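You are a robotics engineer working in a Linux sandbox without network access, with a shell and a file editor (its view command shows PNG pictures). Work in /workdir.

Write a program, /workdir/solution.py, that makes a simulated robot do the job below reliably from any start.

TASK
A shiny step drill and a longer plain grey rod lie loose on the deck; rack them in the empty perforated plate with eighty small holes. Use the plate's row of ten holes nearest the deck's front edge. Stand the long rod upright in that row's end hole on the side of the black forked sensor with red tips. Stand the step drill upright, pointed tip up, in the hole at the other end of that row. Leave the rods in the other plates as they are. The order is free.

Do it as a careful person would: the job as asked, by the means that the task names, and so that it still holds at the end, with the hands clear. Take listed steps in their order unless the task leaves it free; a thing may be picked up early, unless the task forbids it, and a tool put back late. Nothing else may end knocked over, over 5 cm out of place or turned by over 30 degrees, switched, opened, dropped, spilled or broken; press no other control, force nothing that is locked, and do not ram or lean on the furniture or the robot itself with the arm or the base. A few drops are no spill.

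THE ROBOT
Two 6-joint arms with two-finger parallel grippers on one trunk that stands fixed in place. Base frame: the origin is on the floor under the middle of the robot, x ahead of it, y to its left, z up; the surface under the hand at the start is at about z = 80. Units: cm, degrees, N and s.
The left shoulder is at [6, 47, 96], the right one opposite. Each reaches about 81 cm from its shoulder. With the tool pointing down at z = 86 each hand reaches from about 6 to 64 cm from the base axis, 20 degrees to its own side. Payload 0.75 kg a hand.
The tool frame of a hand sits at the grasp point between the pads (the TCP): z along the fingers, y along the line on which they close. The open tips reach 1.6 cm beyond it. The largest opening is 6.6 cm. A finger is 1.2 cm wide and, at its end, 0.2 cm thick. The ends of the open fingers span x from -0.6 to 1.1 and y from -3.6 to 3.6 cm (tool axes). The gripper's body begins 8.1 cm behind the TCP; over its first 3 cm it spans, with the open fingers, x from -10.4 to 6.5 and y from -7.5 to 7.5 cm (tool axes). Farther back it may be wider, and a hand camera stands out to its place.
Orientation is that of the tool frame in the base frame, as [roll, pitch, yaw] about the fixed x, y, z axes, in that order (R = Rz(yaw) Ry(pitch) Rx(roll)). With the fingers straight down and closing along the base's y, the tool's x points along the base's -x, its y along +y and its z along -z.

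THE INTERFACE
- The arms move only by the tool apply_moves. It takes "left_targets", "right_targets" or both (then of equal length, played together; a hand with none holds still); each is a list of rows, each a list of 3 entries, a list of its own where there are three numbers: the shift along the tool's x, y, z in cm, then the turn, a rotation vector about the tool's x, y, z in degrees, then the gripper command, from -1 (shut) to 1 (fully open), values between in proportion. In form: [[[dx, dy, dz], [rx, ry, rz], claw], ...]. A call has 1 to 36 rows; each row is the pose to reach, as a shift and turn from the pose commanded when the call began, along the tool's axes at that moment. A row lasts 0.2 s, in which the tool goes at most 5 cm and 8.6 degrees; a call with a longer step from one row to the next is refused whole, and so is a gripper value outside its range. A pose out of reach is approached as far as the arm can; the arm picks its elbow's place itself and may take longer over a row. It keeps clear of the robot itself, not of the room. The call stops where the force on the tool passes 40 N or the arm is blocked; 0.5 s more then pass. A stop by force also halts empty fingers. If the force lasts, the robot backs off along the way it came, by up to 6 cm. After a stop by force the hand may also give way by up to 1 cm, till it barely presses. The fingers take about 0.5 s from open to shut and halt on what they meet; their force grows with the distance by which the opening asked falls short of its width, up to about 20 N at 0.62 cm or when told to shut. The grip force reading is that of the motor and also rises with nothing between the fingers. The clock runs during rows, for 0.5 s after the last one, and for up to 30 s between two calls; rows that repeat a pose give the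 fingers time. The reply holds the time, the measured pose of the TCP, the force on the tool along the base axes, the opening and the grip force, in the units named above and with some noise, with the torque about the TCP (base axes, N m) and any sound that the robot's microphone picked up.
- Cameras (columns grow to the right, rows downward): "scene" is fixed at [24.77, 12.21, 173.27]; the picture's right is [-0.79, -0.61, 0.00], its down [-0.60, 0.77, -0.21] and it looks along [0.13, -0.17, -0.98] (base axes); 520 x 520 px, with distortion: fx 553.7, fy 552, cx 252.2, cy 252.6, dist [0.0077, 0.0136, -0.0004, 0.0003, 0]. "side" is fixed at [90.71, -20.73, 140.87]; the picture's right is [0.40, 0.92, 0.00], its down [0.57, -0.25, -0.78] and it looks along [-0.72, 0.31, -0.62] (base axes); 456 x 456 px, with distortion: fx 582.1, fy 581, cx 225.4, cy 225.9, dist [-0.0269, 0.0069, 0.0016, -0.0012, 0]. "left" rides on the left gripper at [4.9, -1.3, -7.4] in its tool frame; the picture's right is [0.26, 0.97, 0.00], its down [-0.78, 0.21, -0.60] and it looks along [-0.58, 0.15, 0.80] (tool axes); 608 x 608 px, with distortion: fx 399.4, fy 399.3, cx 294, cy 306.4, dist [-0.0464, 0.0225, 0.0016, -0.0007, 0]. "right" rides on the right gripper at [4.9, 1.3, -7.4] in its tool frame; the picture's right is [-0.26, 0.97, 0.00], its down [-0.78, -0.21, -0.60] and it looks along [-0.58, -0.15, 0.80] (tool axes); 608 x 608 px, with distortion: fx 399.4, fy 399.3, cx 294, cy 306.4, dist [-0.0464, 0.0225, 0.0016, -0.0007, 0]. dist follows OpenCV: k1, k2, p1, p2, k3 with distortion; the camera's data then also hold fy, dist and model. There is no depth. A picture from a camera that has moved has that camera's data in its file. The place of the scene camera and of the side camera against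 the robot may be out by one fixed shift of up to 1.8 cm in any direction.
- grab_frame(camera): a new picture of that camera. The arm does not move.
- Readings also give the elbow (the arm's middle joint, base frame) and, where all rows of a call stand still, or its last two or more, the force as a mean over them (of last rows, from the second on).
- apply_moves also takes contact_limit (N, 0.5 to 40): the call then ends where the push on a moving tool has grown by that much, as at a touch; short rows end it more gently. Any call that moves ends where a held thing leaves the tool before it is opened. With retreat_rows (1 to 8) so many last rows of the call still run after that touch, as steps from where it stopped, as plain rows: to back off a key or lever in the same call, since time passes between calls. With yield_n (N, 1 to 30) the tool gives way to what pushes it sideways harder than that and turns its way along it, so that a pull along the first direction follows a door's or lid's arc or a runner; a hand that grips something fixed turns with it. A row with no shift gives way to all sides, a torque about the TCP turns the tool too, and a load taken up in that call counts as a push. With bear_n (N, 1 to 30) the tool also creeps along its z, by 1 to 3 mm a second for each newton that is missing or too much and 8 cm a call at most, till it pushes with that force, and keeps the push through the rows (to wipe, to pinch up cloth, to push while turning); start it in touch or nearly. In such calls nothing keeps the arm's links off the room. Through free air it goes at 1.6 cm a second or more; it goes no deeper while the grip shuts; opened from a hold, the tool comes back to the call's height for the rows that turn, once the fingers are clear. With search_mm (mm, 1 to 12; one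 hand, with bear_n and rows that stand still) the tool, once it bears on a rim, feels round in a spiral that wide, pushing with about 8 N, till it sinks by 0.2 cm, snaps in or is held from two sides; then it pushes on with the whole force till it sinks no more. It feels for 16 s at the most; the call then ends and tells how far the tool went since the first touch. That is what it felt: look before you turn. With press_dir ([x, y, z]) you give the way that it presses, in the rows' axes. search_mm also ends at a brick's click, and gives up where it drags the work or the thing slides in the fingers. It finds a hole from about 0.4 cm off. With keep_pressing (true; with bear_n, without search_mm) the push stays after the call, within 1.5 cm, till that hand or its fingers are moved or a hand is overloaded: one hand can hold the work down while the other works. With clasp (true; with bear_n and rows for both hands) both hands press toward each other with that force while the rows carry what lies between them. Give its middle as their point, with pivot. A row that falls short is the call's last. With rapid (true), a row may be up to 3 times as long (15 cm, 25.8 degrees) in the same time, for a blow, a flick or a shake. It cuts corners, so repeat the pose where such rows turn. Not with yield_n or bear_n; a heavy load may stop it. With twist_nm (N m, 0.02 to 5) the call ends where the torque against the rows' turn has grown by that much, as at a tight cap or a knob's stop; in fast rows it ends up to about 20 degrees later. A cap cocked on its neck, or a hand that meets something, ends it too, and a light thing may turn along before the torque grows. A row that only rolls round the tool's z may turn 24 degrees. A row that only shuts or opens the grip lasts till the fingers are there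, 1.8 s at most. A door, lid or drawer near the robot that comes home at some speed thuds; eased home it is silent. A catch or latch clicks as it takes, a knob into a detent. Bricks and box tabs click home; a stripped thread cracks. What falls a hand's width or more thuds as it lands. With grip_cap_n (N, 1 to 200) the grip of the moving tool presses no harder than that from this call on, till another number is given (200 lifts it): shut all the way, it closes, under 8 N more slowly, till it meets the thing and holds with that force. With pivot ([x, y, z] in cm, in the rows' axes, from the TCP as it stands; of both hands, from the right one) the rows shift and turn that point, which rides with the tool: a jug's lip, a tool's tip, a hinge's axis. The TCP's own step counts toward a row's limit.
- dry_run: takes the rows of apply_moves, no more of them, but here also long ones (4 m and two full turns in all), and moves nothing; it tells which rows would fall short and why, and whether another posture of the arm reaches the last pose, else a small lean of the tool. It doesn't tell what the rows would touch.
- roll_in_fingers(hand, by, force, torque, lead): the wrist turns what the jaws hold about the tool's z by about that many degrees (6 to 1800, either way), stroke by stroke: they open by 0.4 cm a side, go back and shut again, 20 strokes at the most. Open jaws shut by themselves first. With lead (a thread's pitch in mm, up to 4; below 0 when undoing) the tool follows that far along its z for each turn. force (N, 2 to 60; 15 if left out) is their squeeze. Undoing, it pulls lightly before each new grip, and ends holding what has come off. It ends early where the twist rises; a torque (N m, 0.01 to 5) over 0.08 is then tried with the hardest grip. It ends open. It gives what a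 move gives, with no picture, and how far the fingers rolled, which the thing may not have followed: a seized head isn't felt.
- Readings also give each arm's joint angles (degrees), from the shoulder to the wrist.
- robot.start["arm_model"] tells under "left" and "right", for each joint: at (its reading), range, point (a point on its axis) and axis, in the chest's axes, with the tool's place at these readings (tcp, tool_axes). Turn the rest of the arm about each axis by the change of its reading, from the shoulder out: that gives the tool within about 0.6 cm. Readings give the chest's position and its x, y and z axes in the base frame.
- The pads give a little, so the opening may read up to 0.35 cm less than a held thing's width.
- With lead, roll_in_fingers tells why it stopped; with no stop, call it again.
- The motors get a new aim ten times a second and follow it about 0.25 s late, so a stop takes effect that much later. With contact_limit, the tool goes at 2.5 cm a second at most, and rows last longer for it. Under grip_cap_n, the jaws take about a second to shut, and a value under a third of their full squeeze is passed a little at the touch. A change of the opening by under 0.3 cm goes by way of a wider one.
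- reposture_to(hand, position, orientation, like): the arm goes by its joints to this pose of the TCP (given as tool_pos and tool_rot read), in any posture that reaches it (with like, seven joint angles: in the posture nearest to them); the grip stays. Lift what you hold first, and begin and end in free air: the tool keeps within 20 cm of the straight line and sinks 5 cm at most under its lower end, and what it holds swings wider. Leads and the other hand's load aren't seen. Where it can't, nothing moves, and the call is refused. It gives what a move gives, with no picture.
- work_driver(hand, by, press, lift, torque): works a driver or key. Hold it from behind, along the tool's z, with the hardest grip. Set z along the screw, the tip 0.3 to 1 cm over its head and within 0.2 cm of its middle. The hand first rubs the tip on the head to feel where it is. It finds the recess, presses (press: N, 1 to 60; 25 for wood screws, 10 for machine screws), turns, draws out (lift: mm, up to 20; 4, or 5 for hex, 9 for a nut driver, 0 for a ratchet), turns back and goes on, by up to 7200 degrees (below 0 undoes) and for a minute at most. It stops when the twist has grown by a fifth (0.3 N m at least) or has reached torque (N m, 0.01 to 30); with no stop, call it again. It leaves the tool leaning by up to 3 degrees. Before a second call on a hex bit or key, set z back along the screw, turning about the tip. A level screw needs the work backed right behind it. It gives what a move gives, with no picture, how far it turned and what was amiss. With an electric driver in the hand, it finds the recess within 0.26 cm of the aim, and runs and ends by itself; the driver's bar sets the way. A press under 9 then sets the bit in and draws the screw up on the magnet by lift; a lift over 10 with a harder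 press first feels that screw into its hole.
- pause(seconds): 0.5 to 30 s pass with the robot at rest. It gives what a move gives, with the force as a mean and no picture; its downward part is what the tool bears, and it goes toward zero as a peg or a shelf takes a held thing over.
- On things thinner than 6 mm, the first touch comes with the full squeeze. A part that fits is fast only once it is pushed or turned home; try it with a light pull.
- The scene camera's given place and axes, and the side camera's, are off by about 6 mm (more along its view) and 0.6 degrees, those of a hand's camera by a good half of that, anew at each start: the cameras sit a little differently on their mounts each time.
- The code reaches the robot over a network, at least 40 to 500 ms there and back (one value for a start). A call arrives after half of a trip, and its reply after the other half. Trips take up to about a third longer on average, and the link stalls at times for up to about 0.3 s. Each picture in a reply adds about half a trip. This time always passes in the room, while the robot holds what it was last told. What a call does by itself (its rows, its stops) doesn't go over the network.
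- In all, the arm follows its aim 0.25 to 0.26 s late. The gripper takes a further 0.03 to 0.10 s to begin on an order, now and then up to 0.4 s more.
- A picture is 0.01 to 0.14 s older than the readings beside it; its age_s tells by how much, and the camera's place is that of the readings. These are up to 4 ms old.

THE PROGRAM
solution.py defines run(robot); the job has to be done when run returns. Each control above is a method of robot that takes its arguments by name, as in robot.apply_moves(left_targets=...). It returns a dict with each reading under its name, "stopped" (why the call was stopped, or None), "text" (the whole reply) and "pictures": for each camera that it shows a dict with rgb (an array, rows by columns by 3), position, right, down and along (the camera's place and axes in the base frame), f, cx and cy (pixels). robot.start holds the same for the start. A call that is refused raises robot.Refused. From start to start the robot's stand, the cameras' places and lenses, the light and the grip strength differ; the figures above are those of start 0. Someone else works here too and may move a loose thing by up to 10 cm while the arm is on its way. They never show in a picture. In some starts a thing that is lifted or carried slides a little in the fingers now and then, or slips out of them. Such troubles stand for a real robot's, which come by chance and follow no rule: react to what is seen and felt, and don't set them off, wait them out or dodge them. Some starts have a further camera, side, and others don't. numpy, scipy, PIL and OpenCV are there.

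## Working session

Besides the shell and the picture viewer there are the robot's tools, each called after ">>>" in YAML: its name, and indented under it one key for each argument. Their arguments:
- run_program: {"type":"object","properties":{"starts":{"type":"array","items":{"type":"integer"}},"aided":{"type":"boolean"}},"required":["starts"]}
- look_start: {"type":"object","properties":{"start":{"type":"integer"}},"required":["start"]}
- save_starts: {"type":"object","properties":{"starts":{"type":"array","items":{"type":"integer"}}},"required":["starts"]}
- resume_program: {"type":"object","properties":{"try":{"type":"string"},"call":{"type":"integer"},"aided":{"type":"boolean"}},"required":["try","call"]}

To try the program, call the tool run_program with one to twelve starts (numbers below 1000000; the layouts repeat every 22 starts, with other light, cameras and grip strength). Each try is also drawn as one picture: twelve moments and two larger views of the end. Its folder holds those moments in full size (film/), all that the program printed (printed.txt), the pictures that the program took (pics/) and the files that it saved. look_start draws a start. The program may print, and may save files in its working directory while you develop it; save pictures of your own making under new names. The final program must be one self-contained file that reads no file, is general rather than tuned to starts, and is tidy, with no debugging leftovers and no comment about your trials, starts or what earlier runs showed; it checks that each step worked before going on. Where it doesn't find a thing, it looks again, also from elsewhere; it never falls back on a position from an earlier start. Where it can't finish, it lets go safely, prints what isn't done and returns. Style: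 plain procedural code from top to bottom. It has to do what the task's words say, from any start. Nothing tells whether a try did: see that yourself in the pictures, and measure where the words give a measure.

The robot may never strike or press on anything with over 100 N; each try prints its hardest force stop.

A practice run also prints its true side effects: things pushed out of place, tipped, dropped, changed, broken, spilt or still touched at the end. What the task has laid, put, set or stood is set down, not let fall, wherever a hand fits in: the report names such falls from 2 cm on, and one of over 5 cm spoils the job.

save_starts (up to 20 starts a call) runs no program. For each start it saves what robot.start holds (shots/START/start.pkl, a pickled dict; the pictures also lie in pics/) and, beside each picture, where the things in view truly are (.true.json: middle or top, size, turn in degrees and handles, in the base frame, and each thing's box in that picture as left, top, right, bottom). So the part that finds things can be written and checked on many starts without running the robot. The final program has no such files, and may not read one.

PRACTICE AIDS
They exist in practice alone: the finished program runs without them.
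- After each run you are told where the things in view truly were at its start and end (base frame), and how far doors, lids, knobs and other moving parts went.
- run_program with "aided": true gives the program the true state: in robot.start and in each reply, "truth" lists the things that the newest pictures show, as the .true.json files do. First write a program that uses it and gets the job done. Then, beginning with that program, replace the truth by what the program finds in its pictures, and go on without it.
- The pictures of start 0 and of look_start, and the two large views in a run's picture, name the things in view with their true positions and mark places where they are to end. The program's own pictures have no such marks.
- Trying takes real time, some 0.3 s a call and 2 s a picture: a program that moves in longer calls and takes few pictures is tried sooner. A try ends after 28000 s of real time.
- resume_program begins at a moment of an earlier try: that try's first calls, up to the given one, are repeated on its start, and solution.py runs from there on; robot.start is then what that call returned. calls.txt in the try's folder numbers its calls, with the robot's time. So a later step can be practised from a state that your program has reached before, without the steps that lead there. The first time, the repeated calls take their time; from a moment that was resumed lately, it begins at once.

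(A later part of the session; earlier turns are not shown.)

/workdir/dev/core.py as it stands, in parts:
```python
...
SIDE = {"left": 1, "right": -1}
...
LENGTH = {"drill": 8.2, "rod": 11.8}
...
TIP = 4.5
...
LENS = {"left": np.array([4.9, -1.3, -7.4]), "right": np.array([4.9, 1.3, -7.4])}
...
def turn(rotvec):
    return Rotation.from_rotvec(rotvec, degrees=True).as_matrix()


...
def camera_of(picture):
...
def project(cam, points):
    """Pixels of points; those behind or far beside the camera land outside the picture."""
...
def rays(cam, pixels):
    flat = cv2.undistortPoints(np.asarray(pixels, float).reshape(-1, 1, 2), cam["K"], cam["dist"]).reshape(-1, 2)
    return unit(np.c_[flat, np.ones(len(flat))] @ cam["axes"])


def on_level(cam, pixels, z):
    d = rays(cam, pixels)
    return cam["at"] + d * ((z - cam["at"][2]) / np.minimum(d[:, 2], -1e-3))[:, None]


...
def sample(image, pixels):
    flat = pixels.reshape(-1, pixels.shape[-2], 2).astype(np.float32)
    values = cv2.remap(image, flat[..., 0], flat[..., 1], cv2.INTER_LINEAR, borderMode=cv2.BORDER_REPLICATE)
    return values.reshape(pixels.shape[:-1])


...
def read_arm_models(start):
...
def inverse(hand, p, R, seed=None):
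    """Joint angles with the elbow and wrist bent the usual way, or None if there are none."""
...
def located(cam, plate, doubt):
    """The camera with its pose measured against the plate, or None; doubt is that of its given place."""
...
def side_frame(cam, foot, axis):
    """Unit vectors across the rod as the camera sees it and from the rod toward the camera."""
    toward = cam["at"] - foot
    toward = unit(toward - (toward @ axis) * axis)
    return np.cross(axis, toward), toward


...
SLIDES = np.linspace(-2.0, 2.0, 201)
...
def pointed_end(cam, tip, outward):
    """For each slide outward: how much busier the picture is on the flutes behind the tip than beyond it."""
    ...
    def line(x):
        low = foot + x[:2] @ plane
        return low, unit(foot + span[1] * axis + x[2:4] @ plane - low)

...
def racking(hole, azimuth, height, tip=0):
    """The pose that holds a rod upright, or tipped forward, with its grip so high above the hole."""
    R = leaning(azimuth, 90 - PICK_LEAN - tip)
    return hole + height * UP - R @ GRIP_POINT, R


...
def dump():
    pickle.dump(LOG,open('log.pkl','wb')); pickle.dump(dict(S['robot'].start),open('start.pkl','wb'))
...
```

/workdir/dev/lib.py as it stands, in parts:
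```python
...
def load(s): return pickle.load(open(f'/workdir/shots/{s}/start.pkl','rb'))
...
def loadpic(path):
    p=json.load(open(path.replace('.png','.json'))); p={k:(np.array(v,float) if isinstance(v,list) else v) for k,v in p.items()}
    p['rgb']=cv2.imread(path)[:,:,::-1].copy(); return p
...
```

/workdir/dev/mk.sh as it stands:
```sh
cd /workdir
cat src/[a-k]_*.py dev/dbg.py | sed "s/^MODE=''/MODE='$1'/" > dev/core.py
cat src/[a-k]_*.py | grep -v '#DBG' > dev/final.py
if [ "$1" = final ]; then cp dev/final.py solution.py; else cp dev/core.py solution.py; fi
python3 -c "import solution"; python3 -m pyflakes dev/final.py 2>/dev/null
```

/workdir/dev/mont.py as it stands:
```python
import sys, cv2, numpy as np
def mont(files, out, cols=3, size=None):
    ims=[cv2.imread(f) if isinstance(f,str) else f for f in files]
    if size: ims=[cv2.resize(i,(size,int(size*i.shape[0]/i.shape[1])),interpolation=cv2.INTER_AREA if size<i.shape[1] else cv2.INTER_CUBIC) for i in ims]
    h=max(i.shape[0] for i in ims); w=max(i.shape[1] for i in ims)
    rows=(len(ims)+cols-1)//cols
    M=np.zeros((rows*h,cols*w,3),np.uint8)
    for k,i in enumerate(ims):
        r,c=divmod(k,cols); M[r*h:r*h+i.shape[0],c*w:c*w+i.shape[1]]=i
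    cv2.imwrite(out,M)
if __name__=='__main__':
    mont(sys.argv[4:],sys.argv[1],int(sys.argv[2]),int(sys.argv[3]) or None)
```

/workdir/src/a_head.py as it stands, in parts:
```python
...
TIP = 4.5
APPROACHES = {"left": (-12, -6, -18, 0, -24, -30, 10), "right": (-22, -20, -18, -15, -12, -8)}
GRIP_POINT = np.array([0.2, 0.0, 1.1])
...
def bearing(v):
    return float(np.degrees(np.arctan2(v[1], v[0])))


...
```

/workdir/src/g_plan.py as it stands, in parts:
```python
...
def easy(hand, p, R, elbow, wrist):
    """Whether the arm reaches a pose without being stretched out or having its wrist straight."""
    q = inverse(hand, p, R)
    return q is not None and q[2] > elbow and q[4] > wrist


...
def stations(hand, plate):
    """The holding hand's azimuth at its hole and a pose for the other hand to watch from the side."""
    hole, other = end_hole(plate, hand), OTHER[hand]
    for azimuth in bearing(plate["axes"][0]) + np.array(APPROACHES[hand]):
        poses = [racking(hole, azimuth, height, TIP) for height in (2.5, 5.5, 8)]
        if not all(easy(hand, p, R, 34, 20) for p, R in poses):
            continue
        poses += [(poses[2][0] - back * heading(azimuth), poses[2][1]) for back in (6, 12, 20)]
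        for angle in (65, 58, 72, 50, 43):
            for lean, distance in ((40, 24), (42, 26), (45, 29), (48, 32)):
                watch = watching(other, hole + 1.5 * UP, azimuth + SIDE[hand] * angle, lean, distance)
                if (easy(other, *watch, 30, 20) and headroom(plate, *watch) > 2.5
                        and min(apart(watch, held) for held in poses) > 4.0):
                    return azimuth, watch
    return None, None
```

```bash
cd /workdir; python3 dev/brief.py 025 | sed 's/STOP stopped in//g' | cut -c1-520; sed 's/stopped in row \([0-9]*\).*|/row \1 |/; s/clear \(....\) end/c\1 e/; s/ elbow/ el/' runs/025_start119/notes.txt | cut -c1-130 | sed -n '9,50p'
```

```text
110 | drill az-22 t-0.08 @18 EMPTY-lifted@18 | drill az-22 t-0.11 hold4.9 n13/u0 d2.46 [.621.] | rod az-12 t0.67 hold5.3 n18/u0 d2.51 [.88.79] T225.5
111 | drill az-21 t-0.46 hold4.9 n16/u9 d2.81 [.921.] | rod az-11 t-0.40 hold5.1 n8/u0 d2.72 [.88.77] T191.6
112 | drill az-21 t1.05 t1.05 hold4.5 n10/u0 d2.36 [.561.] | rod az-11 t-0.23 hold5.3 SLIDE+0.6@104 SLIDE-0.7@107 n11/u0 d2.45 [.9.83] T204.8
113 | drill az-19 t0.68 hold4.8 n10/u0 d2.40 [.831.] | rod az-11 t-1.46 hold4.9 SLIDE+0.3@126 n15/u0 d2.64 [.85.83] T180.0
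114 | drill az-21 t-0.61 @19 EMPTY-lifted@19 | drill az-21 t-0.50 hold4.5 n21/u0 d2.44 [.851.] | rod az-11 t0.06 EMPTY-lifted@126 | rod az-11 t0.09 hold4.9 n10/u0 d2.48 [.9.88] T283.4
115 | drill az-21 nolook nolook | drill az-21 t0.16 hold4.7 n11/u0 d2.44 [.461.] | rod az-11 t-0.33 hold5.3 n12/u0 d2.41 [.87.79] T199.3
116 | drill az-21 t0.13 hold4.8 n11/u0 d2.43 [.8.96] | rod az-11 t0.12 hold4.9 n10/u0 d2.43 [.89.84] T158.3
117 | drill az-21 t-0.12 hold4.4 n18/u0 d2.41 [.71.] | rod az-11 t-0.33 hold4.8 SLIDE-0.3@124 n10/u1 d2.50 [.82.77] T216.1
118 | drill az-21 t-0.28 hold4.7 n11/u0 d2.42 [.821.] | rod az-11 t-0.28 hold5.4 n10/u0 d2.38 [.89.78] T194.1
119 | drill az-21 nolook nolook | drill az-21 t0.65 EMPTY-lifted@31 | drill az-21 t0.25 hold5.0 @67 @73 @103 @106 @109 @112 @115 @118 @136 SLIDE+0.8@138 SLIDE-0.7@141 @142 @145 @148 @151 @171 @174 @177 @180 @183 @186 SLIDE+0.4@202 @203 SLIDE-0.4@205 @206 SLIDE+0.3@208 @209 @212 @215 put back@229 t-0.17 | drill az-21 t0.54 EMPTY-lifted@260 | drill az-21 t0.54 @284 EMPTY-lifted@284 | drill az-21 t0.48 hold5.3 @339 @342 n21/u1 d2.37 [.921.] | rod az-11 t0.35 hold4.8 n14/u0 d2.45 [.89.81] T548.9
 24  34.0 pick look 11 (([ 31.29, -17.11, 80.18]), 19, 'L8.0 f7.2')
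 26  35.8 pick look 4 (([ 31.91, -17.61, 79.95]), 16, 'L7.8 f3.7')
 29  41.5 touch 0.65 | [30.63, -18.1, 81.45] F[0 1 2] gap 3.53 q[ 60 14 132 -63 23 -79]
 30  43.1 shut | [30.52, -18.15, 81.42] F[-2 -3 -1] gap 1.01 q[ 60 14 132 -62 23 -81]
 31  45.9 lifted | [30.39, -18.53, 91.23] F[ 0 -1 -11] gap 0.0 q[ 60 -1 126 -34 39 -113]
 38  54.2 drill az -21 bar (([ 27.41, -17.56, 80.36]), 16)
 41  57.2 pick look 11 (([ 27.85, -19.01, 80.02]), 15, 'L8.0 f7.9')
 43  59.2 pick look 4 (([ 28.61, -19.8 , 80.21]), 13, 'L8.0 f6.3')
 46  64.9 touch 0.25 | [27.37, -20.09, 81.32] F[ 0 -2 -1] gap 3.6 q[ 65 11 138 -65 26 -69]
 47  66.5 shut | [27.4, -20.04, 81.35] F[1 2 2] gap 0.97 q[ 65 11 138 -66 26 -68]
 48  69.3 lifted | [27.17, -20.43, 91.23] F[ 2 -1 -12] gap 1.01 q[ 65 -5 132 -36 42 -102]
 49  69.3 hold [3.99 0.14 4.33] [-0.81 -0.01 -0.59] free 4.97 c0.97 e -0.02 1.52
 52  79.0 staged | [37.49, -0.02, 97.23] F[ 3 12 3] gap 1.01 q[ 74 47 54 -60 90 102]
 55  86.8 hover | [50.36, -5.32, 98.72] F[-15 -25 -3] gap 1.01 q[ 60 46 50 -60 79 92]
 57  86.8 foot [-5.68 0.25 4.49] lean [ 1.6 -2.5] free 4.50 c0.16 e 0.02 1.62 nNone/77 m-1/5 el 50
 60  88.4 foot [-5.2 -0.9 3.79] lean [-15.2 4.6] free 4.92 c0.52 e 0.00 2.28 n34/77 m3/11 el 56
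 63  92.7 foot [-0.18 -0.33 3.38] lean [ 4.6 -1.1] free 5.01 c0.66 e 0.00 2.21 n27/77 m7/11 el 38
 66  96.3 foot [-0.21 -0.05 1.41] lean [ 5.7 -0.2] free 4.98 c0.70 e 0.00 2.18 n31/77 m7/10 el 37
 67  98.7 STOP row 7 | [55.0, -6.75, 96.05] F[-18 -20 -7] gap 1.01 q[ 50 51 37 -37 77 76]
 69  98.7 foot [-0.76 0.17 1.91] lean [ 5.9 -0.1] free 4.92 c0.74 e 0.00 2.13 n35/76 m7/10 el 37
 72 102.3 foot [-0.32 0.16 1.34] lean [5.3 0.1] free 4.88 c0.82 e 0.00 1.99 n34/76 m8/10 el 39
 73 104.7 STOP row 7 | [55.13, -6.78, 96.89] F[-18 -23 -6] gap 1.01 q[ 50 50 38 -38 76 76]
 75 104.7 foot [-0.48 0.28 2.83] lean [ 4.5 -0.5] free 4.84 c0.77 e 0.00 1.92 n30/76 m7/10 el 38
 78 108.2 foot [-0.21 0.21 1.42] lean [ 4.5 -0.1] free 5.02 c0.72 e 0.00 1.92 n34/76 m7/10 el 40
 81 111.6 foot [-0.03 -0. 0.56] lean [4. 0.1] free 5.10 c0.90 e 0.00 0.74 n33/76 m8/10 el 42
 84 113.7 foot [0.04 0.06 0. ] lean [ 3.6 -0.2] free 5.09 c0.96 e 0.00 0.72 n34/75 m7/10 el 43
 87 115.7 foot [0.13 0.09 0.04] lean [2.8 0.3] free 5.01 c0.91 e 0.00 0.52 n33/75 m8/10 el 44
 90 117.9 foot [0.15 0.06 0.24] lean [ 1.7 -1.4] free 4.78 c0.92 e 0.00 0.72 n32/75 m8/10 el 46
 93 120.1 foot [0.14 0.04 0.2 ] lean [ 1.5 -1.6] free 4.81 c0.91 e 0.00 0.86 n32/75 m8/10 el 47
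 96 122.4 foot [0.14 0.03 0.08] lean [-3. -2.2] free 4.91 c0.90 e 0.00 0.97 n35/75 m8/10 el 49
 99 124.6 foot [-0.15 -0.44 0.96] lean [-3.9 -0.3] free 5.02 c0.80 e 0.00 1.81 n35/76 m8/10 el 47
102 128.1 foot [-0.29 -0.53 0.12] lean [4.6 1. ] free 5.11 c0.91 e 0.00 0.58 n34/75 m6/10 el 28
103 131.9 STOP row 12 | [55.68, -6.92, 95.43] F[-16 -16 -5] gap 1.01 q[ 47 54 30 -28 79 66]
105 131.9 foot [-0.29 -0.07 0.71] lean [5.5 1.2] free 5.12 c0.89 e 0.00 0.56 n37/76 m7/10 el 30
106 133.6 STOP row 3 | [55.52, -6.66, 95.64] F[-24 -26 -7] gap 1.01 q[ 47 52 32 -27 77 64]
108 133.6 foot [-0.51 0.15 0.9 ] lean [7. 1.7] free 5.17 c0.84 e 0.00 1.81 n38/76 m7/10 el 32
109 135.3 STOP row 4 | [55.34, -6.6, 95.87] F[-24 -25 -7] gap 1.01 q[ 47 51 35 -28 76 65]
111 135.3 foot [-0.61 0.28 1.17] lean [6.1 1.3] free 5.15 c0.85 e 0.00 1.86 n40/76 m7/10 el 35
112 137.1 STOP row 4 | [55.36, -6.51, 96.62] F[-18 -19 -6] gap 1.01 q[ 47 50 35 -28 76 65]
114 137.1 foot [-0.61 0.43 1.92] lean [5.7 0.6] free 5.13 c0.75 e 0.00 2.06 n42/76 m7/10 el 35
115 138.8 STOP row 4 | [55.23, -6.56, 96.58] F[-23 -25 -8] gap 1.01 q[ 47 49 37 -28 74 65]
117 138.8 foot [-0.69 0.44 1.92] lean [5.7 0.5] free 5.17 c0.75 e 0.00 2.02 n42/76 m6/10 el 37
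```

```bash
cd /workdir; python3 - <<'E'
import sys; sys.path.insert(0,'dev')
from core import *
from lib import loadpic
from mont import mont
ims=[]
for f in ('shots/0/pics/000_scene.png','shots/0/pics/000_side.png'):
    cam=camera_of(loadpic(f)); c=project(cam,np.array([52,-11,90.])); h=85
    M=np.array([[330/h,0,330-330/h*c[0]],[0,330/h,330-330/h*c[1]]]); ims.append(cv2.warpAffine(cv2.imread(f),M,(660,660),flags=cv2.INTER_CUBIC))
mont(ims,'dev/m1.png',2)
E
```

```text
(no output)
```

View /workdir/dev/m1.png

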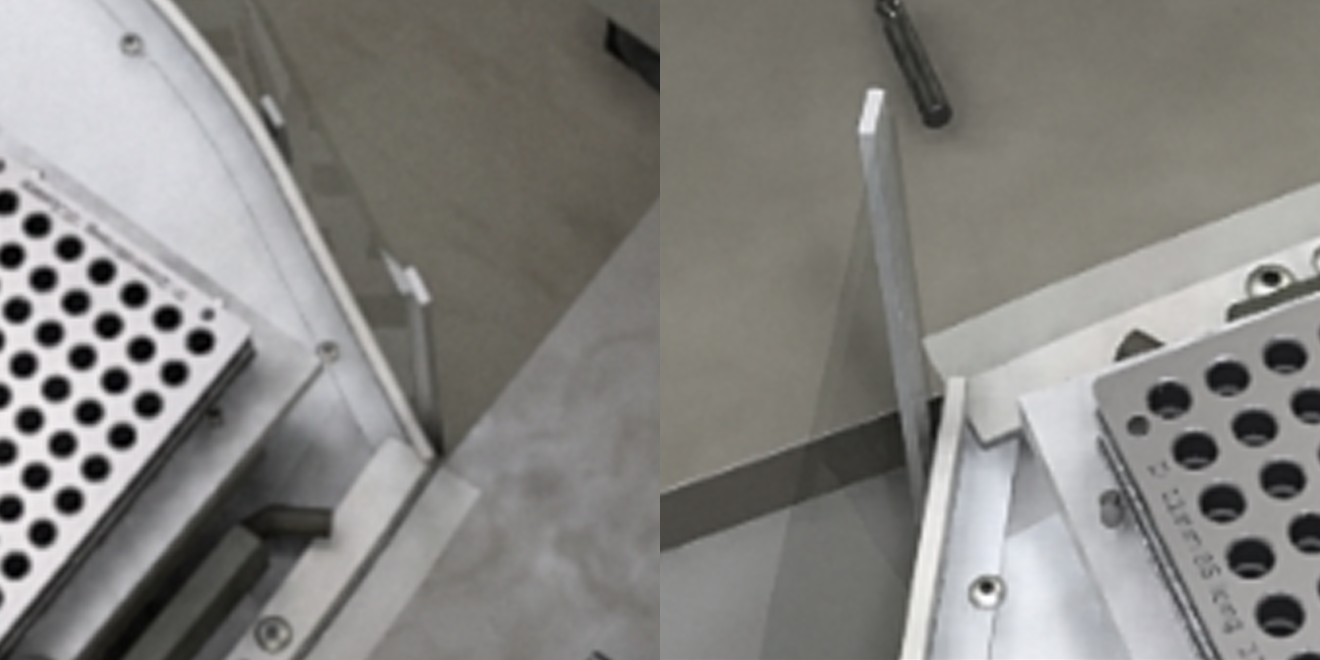

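```bash
cd /workdir; python3 - <<'E'
import sys; sys.path.insert(0,'dev')
from core import *
from lib import loadpic
plate={'corner':np.array([56.4,-7.2,89]),'axes':turn([0,0,0.8]).T}
cams=[]; Ms=[]
for f in ('shots/0/pics/000_scene.png','shots/0/pics/000_side.png'):
    cam=camera_of(loadpic(f)); c=project(cam,np.array([52,-11,90.])); h=85
    Ms.append((330/h,330-330/h*c)); t=located(cam,plate,2.0); print(t and t['at']-cam['at']); cams.append(t or cam)
def tri(a,b):
    A=np.zeros((3,3)); B=np.zeros(3)
    for cam,(k,o),p in zip(cams,Ms,(a,b)):
        d=rays(cam,(np.array(p)-o)/k)[0]; M=np.eye(3)-np.outer(d,d); A+=M; B+=M@cam['at']
    X=np.linalg.solve(A,B); return X, X-plate['corner'], [project(c,X)*k+o-p for c,(k,o),p in zip(cams,Ms,(a,b))]
print(tri((425,300),(876-660,92))); print(tri((409,270),(868-660,135)))
print(tri((432,455),(957-660,380)))
print('2nd post',on_level(cams[0],(np.array([[268,100],[280,122]])-Ms[0][1])/Ms[0][0],94.5)-plate['corner'])
E
```

```text
[ 0.5  -0.31 -0.72]
[-0.04  0.27 -1.07]
(array([ 48.3 , -12.32,  95.1 ]), array([-8.1 , -5.12,  6.1 ]), [array([-0.75,  0.48]), array([-1.27, -0.13])])
(array([ 49.59, -12.94,  94.98]), array([-6.81, -5.74,  5.98]), [array([-0.99,  0.64]), array([-1.72, -0.17])])
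(array([ 47.72, -11.01,  80.98]), array([-8.68, -3.81, -8.02]), [array([-2.07,  1.22]), array([-3.45, -0.26])])
2nd post [[ 2.19 -8.23  5.5 ]
 [ 1.22 -7.78  5.5 ]]
```

```bash
cd /workdir; cat > dev/t47.py <<'E'
import sys,pickle; sys.path.insert(0,'dev')
from core import *
from mont import mont
ims=[]
for run,kind,hand,cen,h in(('023_start6','drill','right',(0,0,-8),120),('023_start6','rod','left',(0,0,-8),150)):
    D=[d for d in pickle.load(open('/tmp/sights_%s.pkl'%run,'rb')) if d[1][0]==kind]
    own,w=D[-2][1][1]; s=SIDE[hand]
    M=np.array([[0.26*s,0.97,0],[-0.78,0.21*s,-0.6],[-0.58,0.15*s,0.8]]); u,_,v=np.linalg.svd(M); M=u@v
    R=own['axes'].T@M; P=own['at']-R@LENS[hand]
    c=project(w,P+R@cen); k=350/h; A=np.array([[-k,0,350+k*c[0]],[0,-k,350+k*c[1]]])
    im=cv2.warpAffine(w['rgb'][:,:,::-1].copy(),A,(700,700),flags=cv2.INTER_CUBIC); im=(255*(im/255)**0.55).astype(np.uint8)
    px=lambda X:tuple(map(int,A@np.r_[project(w,X),1]))
    x0,x1,hf,z0,z1=(-2.2, 2.2, 7.5, -10, -7.5); C=[np.array([x,y,z]) for x in(x0,x1) for y in(-hf,hf) for z in(z0,z1)]
    for a in C:
        for b in C:
            if (a!=b).sum()==1: cv2.line(im,px(P+R@a),px(P+R@b),(0,0,255),1)
    hole=D[-2][3]
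    if kind=='drill':
        for t in([-8.1,-5.12,6.05],[-6.8,-5.74,6.05]): cv2.circle(im,px(hole+t),4,(0,255,0),1)
    ims.append(im)
mont(ims,'dev/m1.png',2)
E
python3 dev/t47.py
```

```text
(no output)
```

View /workdir/dev/m1.png

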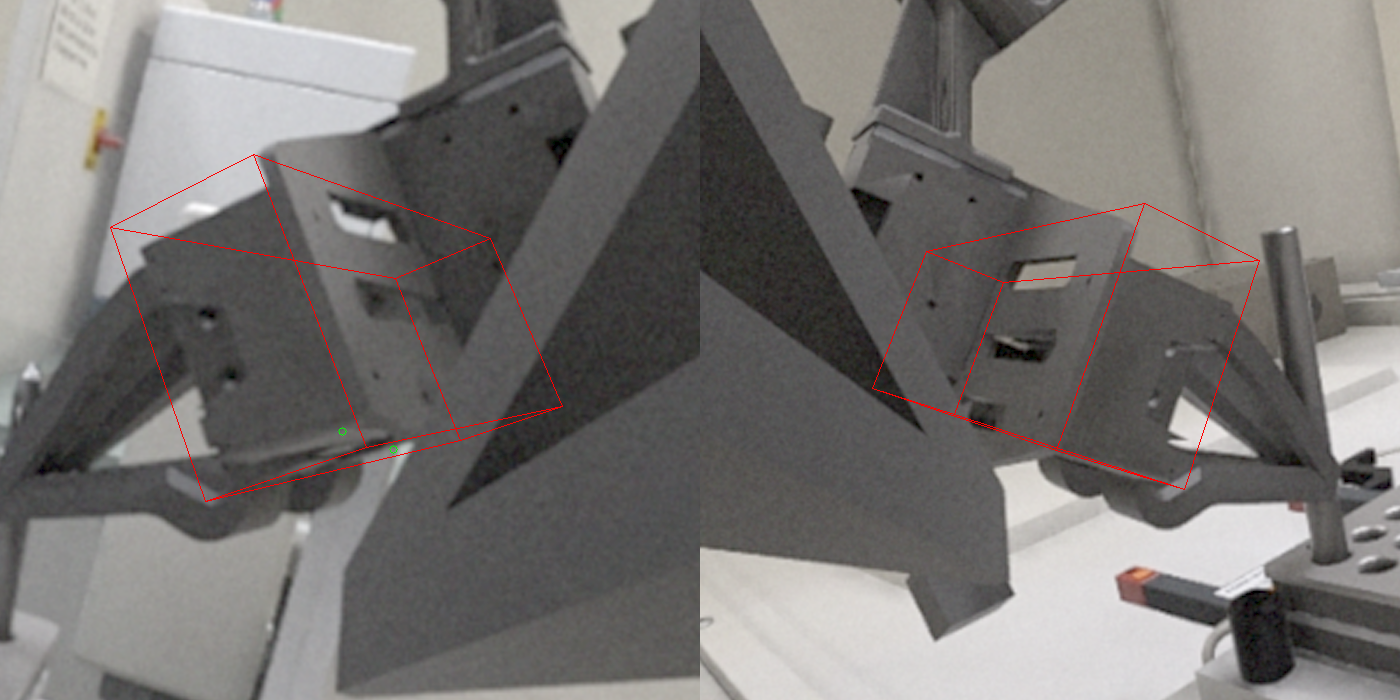

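```bash
cd /workdir; python3 - <<'E'
import sys; sys.path.insert(0,'dev')
from core import *
from lib import load
read_arm_models(load(0))
G=np.array([[-8.2,-4.9],[-6.8,-5.5],[1.7,-8.0]]); g=np.concatenate([np.linspace(a,b,40) for a,b in zip(G,G[1:])]); g=np.array([(x,y,z) for x,y in g for z in np.arange(0,6.11,0.1)]); T=cKDTree(g)
box=np.array([(x,y,z) for x in np.linspace(-2.2,2.2,23) for y in np.linspace(-7.5,7.5,76) for z in np.linspace(-10.5,-8.1,13)])
hole=np.array([56.4,-7.2,89])
for az in(-24,-21,-18,-15,-12,-9,-6,-3,0,4):
    o=[]
    for free,tip in((4.8,0),(4.3,0),(4.8,4),(4.3,-4),(4.8,-8)):
        p,R=racking(np.zeros(3),az,free-2.5,tip); o.append(T.query(p+box@R.T)[0].min())
    print(az,np.round(o,1),'elbow',[round(inverse('right',*racking(hole,az,h,TIP))[2]) for h in(2.5,7.5,9)])
E
```

```text
-24 [2.6 2.3 2.5 2.4 2.7] elbow [40, 32, 28]
-21 [2.2 1.9 2.2 2.  2.3] elbow [46, 40, 37]
-18 [1.9 1.6 1.9 1.7 2. ] elbow [51, 46, 43]
-15 [1.5 1.3 1.6 1.3 1.6] elbow [55, 51, 49]
-12 [1.2 1.  1.3 1.  1.3] elbow [59, 55, 53]
-9 [1.  0.7 1.  0.7 1. ] elbow [63, 59, 57]
-6 [0.7 0.4 0.7 0.5 0.7] elbow [66, 62, 60]
-3 [0.4 0.2 0.5 0.2 0.4] elbow [69, 65, 64]
0 [0.2 0.  0.3 0.  0.2] elbow [72, 68, 67]
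4 [0.1 0.  0.  0.  0. ] elbow [75, 71, 70]
```

```bash
cd /workdir; python3 - <<'E'
p='src/a_head.py'; s=open(p).read()
s=s.replace('"right": (-22, -20, -18, -15, -12, -8)','"right": (-22, -19, -16, -13, -10)').replace('"left": (-12, -6, -18, 0, -24, -30, 10)','"left": (-12, -16, -20, -25, -30)')
open(p,'w').write(s)
p='src/g_plan.py'; s=open(p).read()
s=s.replace('''    for azimuth in bearing(plate["axes"][0]) + np.array(APPROACHES[hand]):''','''    for elbow, azimuth in product((49, 30), bearing(plate["axes"][0]) + np.array(APPROACHES[hand])):''')
s=s.replace('all(easy(hand, p, R, 34, 20) for p, R in poses)','all(easy(hand, p, R, elbow, 20) for p, R in poses)')
open(p,'w').write(s)
E
F='s/clear \(....\) end/c\1 e/; s/ elbow/ el/'; sed "$F" runs/025_start111/notes.txt | cut -c1-130 | sed -n '9,36p'; sed "$F" runs/025_start114/notes.txt | cut -c1-130 | sed -n '15,42p'
```

```text
 18  33.5 shut | [30.18, -17.37, 81.28] F[2 5 0] gap 0.99 q[ 65 18 126 -54 34 -69]
 19  36.4 lifted | [30.02, -17.56, 91.13] F[ 0 1 -11] gap 0.99 q[ 64 4 120 -37 49 -93]
 20  36.4 hold [ 4.56 -0.45 3.39] [-0.85 -0. -0.53] free 4.91 c1.00 e 0.04 0.14
 23  46.0 staged | [37.1, -9.2, 97.67] F[0 3 4] gap 0.99 q[ 71 28 86 -62 80 114]
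 26  54.2 hover | [49.81, -14.31, 97.98] F[-10 -12 0] gap 0.99 q[ 55 30 82 -65 68 103]
 28  54.2 foot [-5.71 0.65 3.77] lean [-3.3 0.3] free 4.85 c0.58 e 0.00 1.55 n33/71 m3/5 el 82
 31  58.8 foot [-0.08 0.18 1.88] lean [ 5.1 -0.4] free 4.83 c0.86 e 0.02 1.54 n26/71 m7/11 el 74
 34  63.0 foot [-0.01 0.05 1.08] lean [ 3.9 -0.2] free 4.91 c0.87 e 0.00 1.46 n25/70 m8/11 el 76
 37  66.9 foot [-0.15 0.01 0.8 ] lean [5.1 0. ] free 4.87 c0.80 e -0.82 0.47 n29/70 m8/11 el 76
 40  68.8 foot [-0.36 -0.14 0.79] lean [4.4 0.8] free 4.86 c0.85 e -0.80 0.44 n28/70 m7/10 el 76
 43  70.8 foot [-0.88 -0.26 0.39] lean [6.2 1.2] free 4.86 c0.80 e -0.76 0.45 n33/70 m8/10 el 77
 46  72.7 foot [-1.45 -0.24 0.36] lean [3.2 2.2] free 4.81 c0.86 e -0.86 0.45 n35/70 m8/11 el 77
 48  77.0 hover | [50.32, -14.16, 98.81] F[12 16 -4] gap 0.99 q[ 54 30 81 -65 68 102]
 50  77.0 foot [-5.33 1.01 4.6 ] lean [-3.9 -0. ] free 4.82 c0.56 e 0.00 1.51 n23/70 m2/5 el 81
 53  81.5 foot [-0.26 0.01 3.74] lean [ 4.2 -2.6] free 4.87 c0.72 e 0.00 1.35 n13/69 m7/11 el 76
 56  85.5 foot [-0.17 0.11 1.71] lean [ 5.4 -1.1] free 4.87 c0.75 e 0.00 1.49 n27/69 m7/11 el 76
 59  89.4 foot [-0.12 0.05 1.03] lean [ 4.6 -0.4] free 4.87 c0.76 e -0.02 1.46 n24/69 m8/10 el 77
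 62  92.2 foot [ 0.02 0.08 -0. ] lean [ 3. -0.3] free 4.87 c0.85 e -0.78 0.48 n28/68 m8/10 el 78
 65  94.7 foot [-0.04 -0.04 -0.7 ] lean [ 3.3 -0.3] free 4.84 c0.81 e -0.78 0.49 n32/68 m8/11 el 78
 68  97.4 foot [-0.13 -0.02 -2.02] lean [ 4.1 -0.5] free 5.70 c0.94 e 0.00 0.50 n32/68 m8/10 el 79
 68  97.4 sink [ 0.23 -0.17 3.66] depth 2.02 | [55.46, -17.3, 93.29] F[4 4 5] gap 0.99 q[ 46 35 79 -60 58 98]
 71 100.0 foot [-0.15 -0.02 -2.21] lean [ 4.1 -0.9] free 5.70 c0.89 e 0.00 0.50 n33/68 m7/11 el 79
 71 100.0 sink [ 0.21 -0.19 3.47] depth 2.21 | [55.43, -17.3, 93.06] F[3 2 5] gap 0.99 q[ 46 35 79 -61 58 99]
 74 102.4 foot [-0.15 0.03 -2.81] lean [ 3.2 -1.2] free 5.69 c0.88 e 0.02 0.49 n28/68 m7/11 el 80
 74 102.4 sink [ 0.14 -0.17 2.87] depth 2.81 | [55.33, -17.29, 92.5] F[4 2 7] gap 0.99 q[ 46 35 80 -61 58 100]
 79 109.8 stands [0.92 1. ]
 86 128.3 rod az -11 bar (([30. , 0.32, 80.55]), -179)
 88 130.5 pick look 11 (([30.34, 0.51, 80.72]), 2, 'L11.9 f1.2')
 32  58.8 shut | [29.78, -17.66, 81.69] F[ 2 1 -1] gap 0.96 q[ 66 18 124 -49 39 -69]
 33  61.7 lifted | [29.41, -18.05, 91.38] F[ 1 1 -11] gap 0.99 q[ 66 5 118 -36 54 -88]
 34  61.7 hold [4.18 0.04 3.33] [-0.84 0. -0.54] free 4.55 c1.00 e -0.06 0.77
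 37  71.6 staged | [37.73, -10.25, 97.28] F[-1 -3 4] gap 0.99 q[ 70 26 90 -63 78 114]
 40  80.1 hover | [50.34, -15.33, 97.59] F[-12 -13 0] gap 0.99 q[ 53 29 84 -66 65 103]
 42  80.1 foot [-4.7 -1.24 2.66] lean [-0.6 2.5] free 4.51 c0.66 e 0.00 2.48 n38/77 m2/5 el 84
 45  84.6 foot [-0. 0.68 2. ] lean [ 4.2 -1. ] free 4.57 c0.91 e 0.00 2.43 n26/77 m8/11 el 74
 48  88.8 foot [-0.16 0.01 1.69] lean [ 4.7 -0.3] free 4.57 c0.73 e 0.00 2.49 n25/77 m8/10 el 76
 51  93.0 foot [-0.01 -0.09 1.13] lean [ 5.5 -0.1] free 4.56 c0.87 e 0.00 2.43 n27/77 m8/11 el 76
 54  97.2 foot [-0.08 -0.13 0.86] lean [4.6 0.2] free 4.53 c0.82 e 0.02 1.01 n29/77 m8/11 el 77
 57 101.4 foot [0.03 0.02 1. ] lean [ 4.3 -0.1] free 4.57 c0.82 e 0.00 2.41 n29/77 m8/11 el 76
 60 105.6 foot [-0.3 0.12 0.49] lean [3.7 0.1] free 4.56 c0.90 e 0.00 1.00 n28/76 m8/11 el 76
 63 109.8 foot [-0.16 -0.08 0.71] lean [5.5 0.1] free 4.54 c0.86 e 0.00 1.02 n28/77 m8/11 el 76
 66 114.0 foot [0.08 0.07 0.99] lean [ 4. -0.1] free 4.54 c0.80 e 0.00 2.47 n29/77 m7/10 el 76
 69 118.2 foot [0.04 0.04 0.84] lean [ 4.7 -0.1] free 4.56 c0.81 e 0.00 1.02 n29/77 m8/10 el 76
 72 126.0 hover | [51.1, -15.24, 97.7] F[14 16 -5] gap 0.99 q[ 53 30 83 -66 66 102]
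 74 126.0 foot [-4.07 -0.94 2.78] lean [-0.8 2.3] free 4.50 c0.69 e 0.00 2.50 n33/77 m2/5 el 83
 77 130.4 foot [-0.26 0.39 4.17] lean [ 3.4 -2.6] free 4.52 c0.81 e 0.00 2.25 n14/76 m7/10 el 75
 80 134.6 foot [-0.27 0.05 1.79] lean [ 4.3 -0.6] free 4.53 c0.74 e 0.00 2.44 n25/77 m8/10 el 76
 83 139.0 foot [-0.12 0.07 0.91] lean [ 5. -0.5] free 4.69 c0.75 e 0.02 0.99 n29/77 m8/10 el 76
 86 143.2 foot [-0.05 0.03 1.13] lean [ 4.7 -0.4] free 4.58 c0.76 e 0.00 2.42 n29/77 m8/10 el 76
 89 146.2 foot [-0.03 -0.01 -0.35] lean [ 3.2 -0. ] free 4.58 c0.90 e 0.00 0.99 n32/75 m7/10 el 77
 92 149.2 foot [-0.02 -0.04 -0.85] lean [ 3.5 -0.4] free 4.60 c0.88 e 0.00 0.99 n32/75 m8/10 el 78
 95 152.0 foot [-0.06 -0.03 -1.23] lean [ 4. -0.5] free 4.57 c0.84 e 0.00 1.01 n33/75 m8/10 el 78
 95 152.0 sink [ 0.22 -0.16 3.33] depth 1.23 | [55.49, -16.28, 93.81] F[1 3 5] gap 0.99 q[ 47 35 78 -62 58 100]
 98 154.8 foot [-0.06 -0.04 -1.74] lean [ 3.3 -0.1] free 4.57 c0.84 e 0.00 0.99 n27/75 m8/10 el 78
 98 154.8 sink [ 0.18 -0.12 2.82] depth 1.74 | [55.43, -16.23, 93.27] F[5 4 5] gap 0.99 q[ 47 36 78 -63 58 101]
101 157.6 foot [-0.09 -0.02 -2.13] lean [ 3.3 -0.5] free 4.59 c0.76 e -0.02 1.04 n27/75 m8/10 el 79
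```

```bash
cd /workdir; sh dev/mk.sh; python3 dev/replay.py 025_start111 80 | tail -1; cat > dev/t48.py <<'E'
import sys,pickle; sys.path.insert(0,'dev')
from core import *
from mont import mont
ims=[]
for arg in sys.argv[1:]:
    run,c=arg.split(':'); D={d[0]:d for d in pickle.load(open('/tmp/sights_%s.pkl'%run,'rb'))}
    i,(kind,views,foot,axis,grip,ground),r,hole,az=D[int(c)] if c!='x' else [d for d in D.values() if d[1][0]=='drill'][-3]
    row=[]
    for v in views:
        ac=side_frame(v,r['foot'],r['axis'])[0]; s=np.arange(LENGTH[kind]+1.5,-1,-0.025); u=np.arange(-1.1,1.1,0.025)
        g=sample(v['grey'],project(v,r['foot']+s[:,None,None]*r['axis']+u[None,:,None]*ac)); g=cv2.cvtColor((255*(g/255)**0.6).astype(np.uint8),cv2.COLOR_GRAY2BGR)
        for t in(0,LENGTH[kind]): y=int((s[0]-t)/0.025); cv2.line(g,(0,y),(12,y),(0,0,255),2)
        row.append(g)
    cue=pointed_end(views[0],r['foot']+LENGTH[kind]*r['axis'],r['axis']); g=np.full((len(s),50,3),255,np.uint8)
    cv2.polylines(g,[np.c_[10+cue*38,(1.5-SLIDES)/0.025].astype(np.int32)],False,(255,0,0)); row.append(g)
    ims.append(np.hstack(row))
mont(ims,'dev/m1.png',len(ims))
E
python3 dev/t48.py 025_start111:34 025_start111:37 025_start111:68 022_start19:x 022_start37:x 023_start6:x
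```

```text
16 sights
```

View /workdir/dev/m1.png

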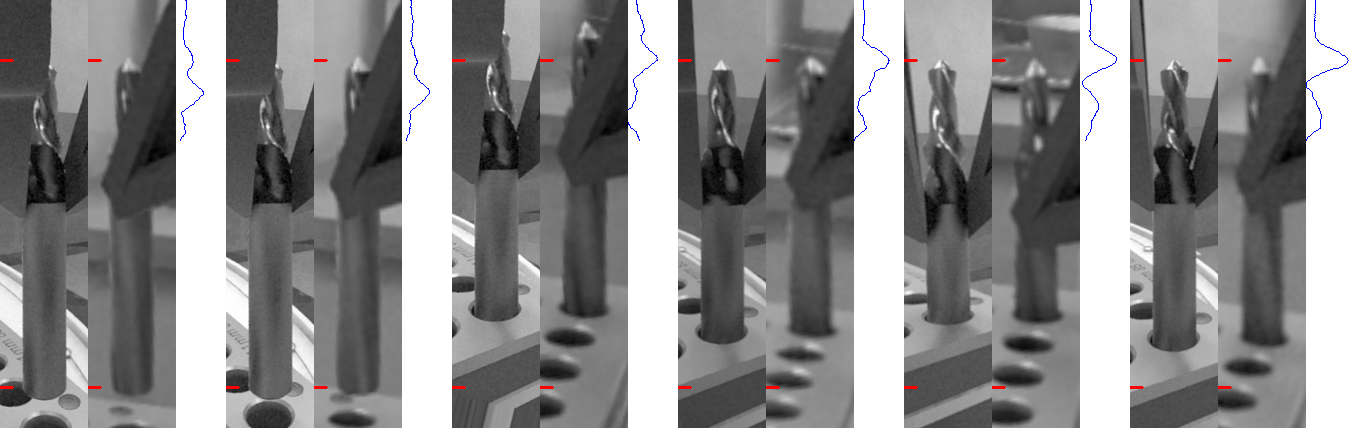

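```bash
cd /workdir; cp dev/core.py /tmp/core_new.py; sed -i 's/"right": (-22, -19, -16, -13, -10)/"right": (-22, -20, -18, -15, -12, -8)/; s/product((49, 30), bearing/product((34, 30), bearing/' dev/core.py; (for r in 110 111 112 113 114; do python3 dev/replay.py 025_start$r | tail -1; done) & (for r in 115 116 117 118 119; do python3 dev/replay.py 025_start$r 260| tail -1; done); wait; cp /tmp/core_new.py dev/core.py
cat > dev/t49.py <<'E'
import sys,pickle,glob,os; sys.path.insert(0,'dev')
from core import *
from mont import mont
# strips round the drill's tip, placed by the last sighting in which the foot was seen clearly
C=[]
for fn in sorted(glob.glob('/tmp/sights_*.pkl')):
    held=None
    for i,(kind,views,foot,axis,grip,ground),r,hole,az in pickle.load(open(fn,'rb')):
        if kind!='drill' or r['clear']<0.3: continue
        own=views[0]
        if r['foot'][2]>90.0 and r['ends seen']: held=own['axes']@(r['foot']-own['at'])
        if held is None or np.linalg.norm((r['foot']-hole)[:2])>1: continue
        f=own['at']+held@own['axes']; f=r['foot']+((f-r['foot'])@r['axis'])*r['axis']
        C.append((fn[12:-4],i,[{k:v[k] for k in('at','axes','K','dist','grey')} for v in views],f,r['axis']))
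pickle.dump(C,open('/tmp/tips.pkl','wb')); print(len(C))
ims=[]; seen=set()
for run,i,views,f,ax in C[::-1]:
    if run in seen: continue
    seen.add(run); row=[]
    for v in views:
        ac=side_frame(v,f,ax)[0]; s=np.arange(9.7,5.2,-0.03); u=np.arange(-1.0,1.0,0.03)
        g=sample(v['grey'],project(v,f+s[:,None,None]*ax+u[None,:,None]*ac)); g=cv2.cvtColor((255*(g/255)**0.7).astype(np.uint8),cv2.COLOR_GRAY2BGR); cv2.line(g,(0,50),(8,50),(0,0,255),2); row.append(g)
    ims.append(np.vstack(row))
mont(ims,'dev/m1.png',len(ims))
E
python3 dev/t49.py
```

```text
23 sights
31 sights
21 sights
24 sights
28 sights
21 sights
21 sights
25 sights
31 sights
54 sights
304
```

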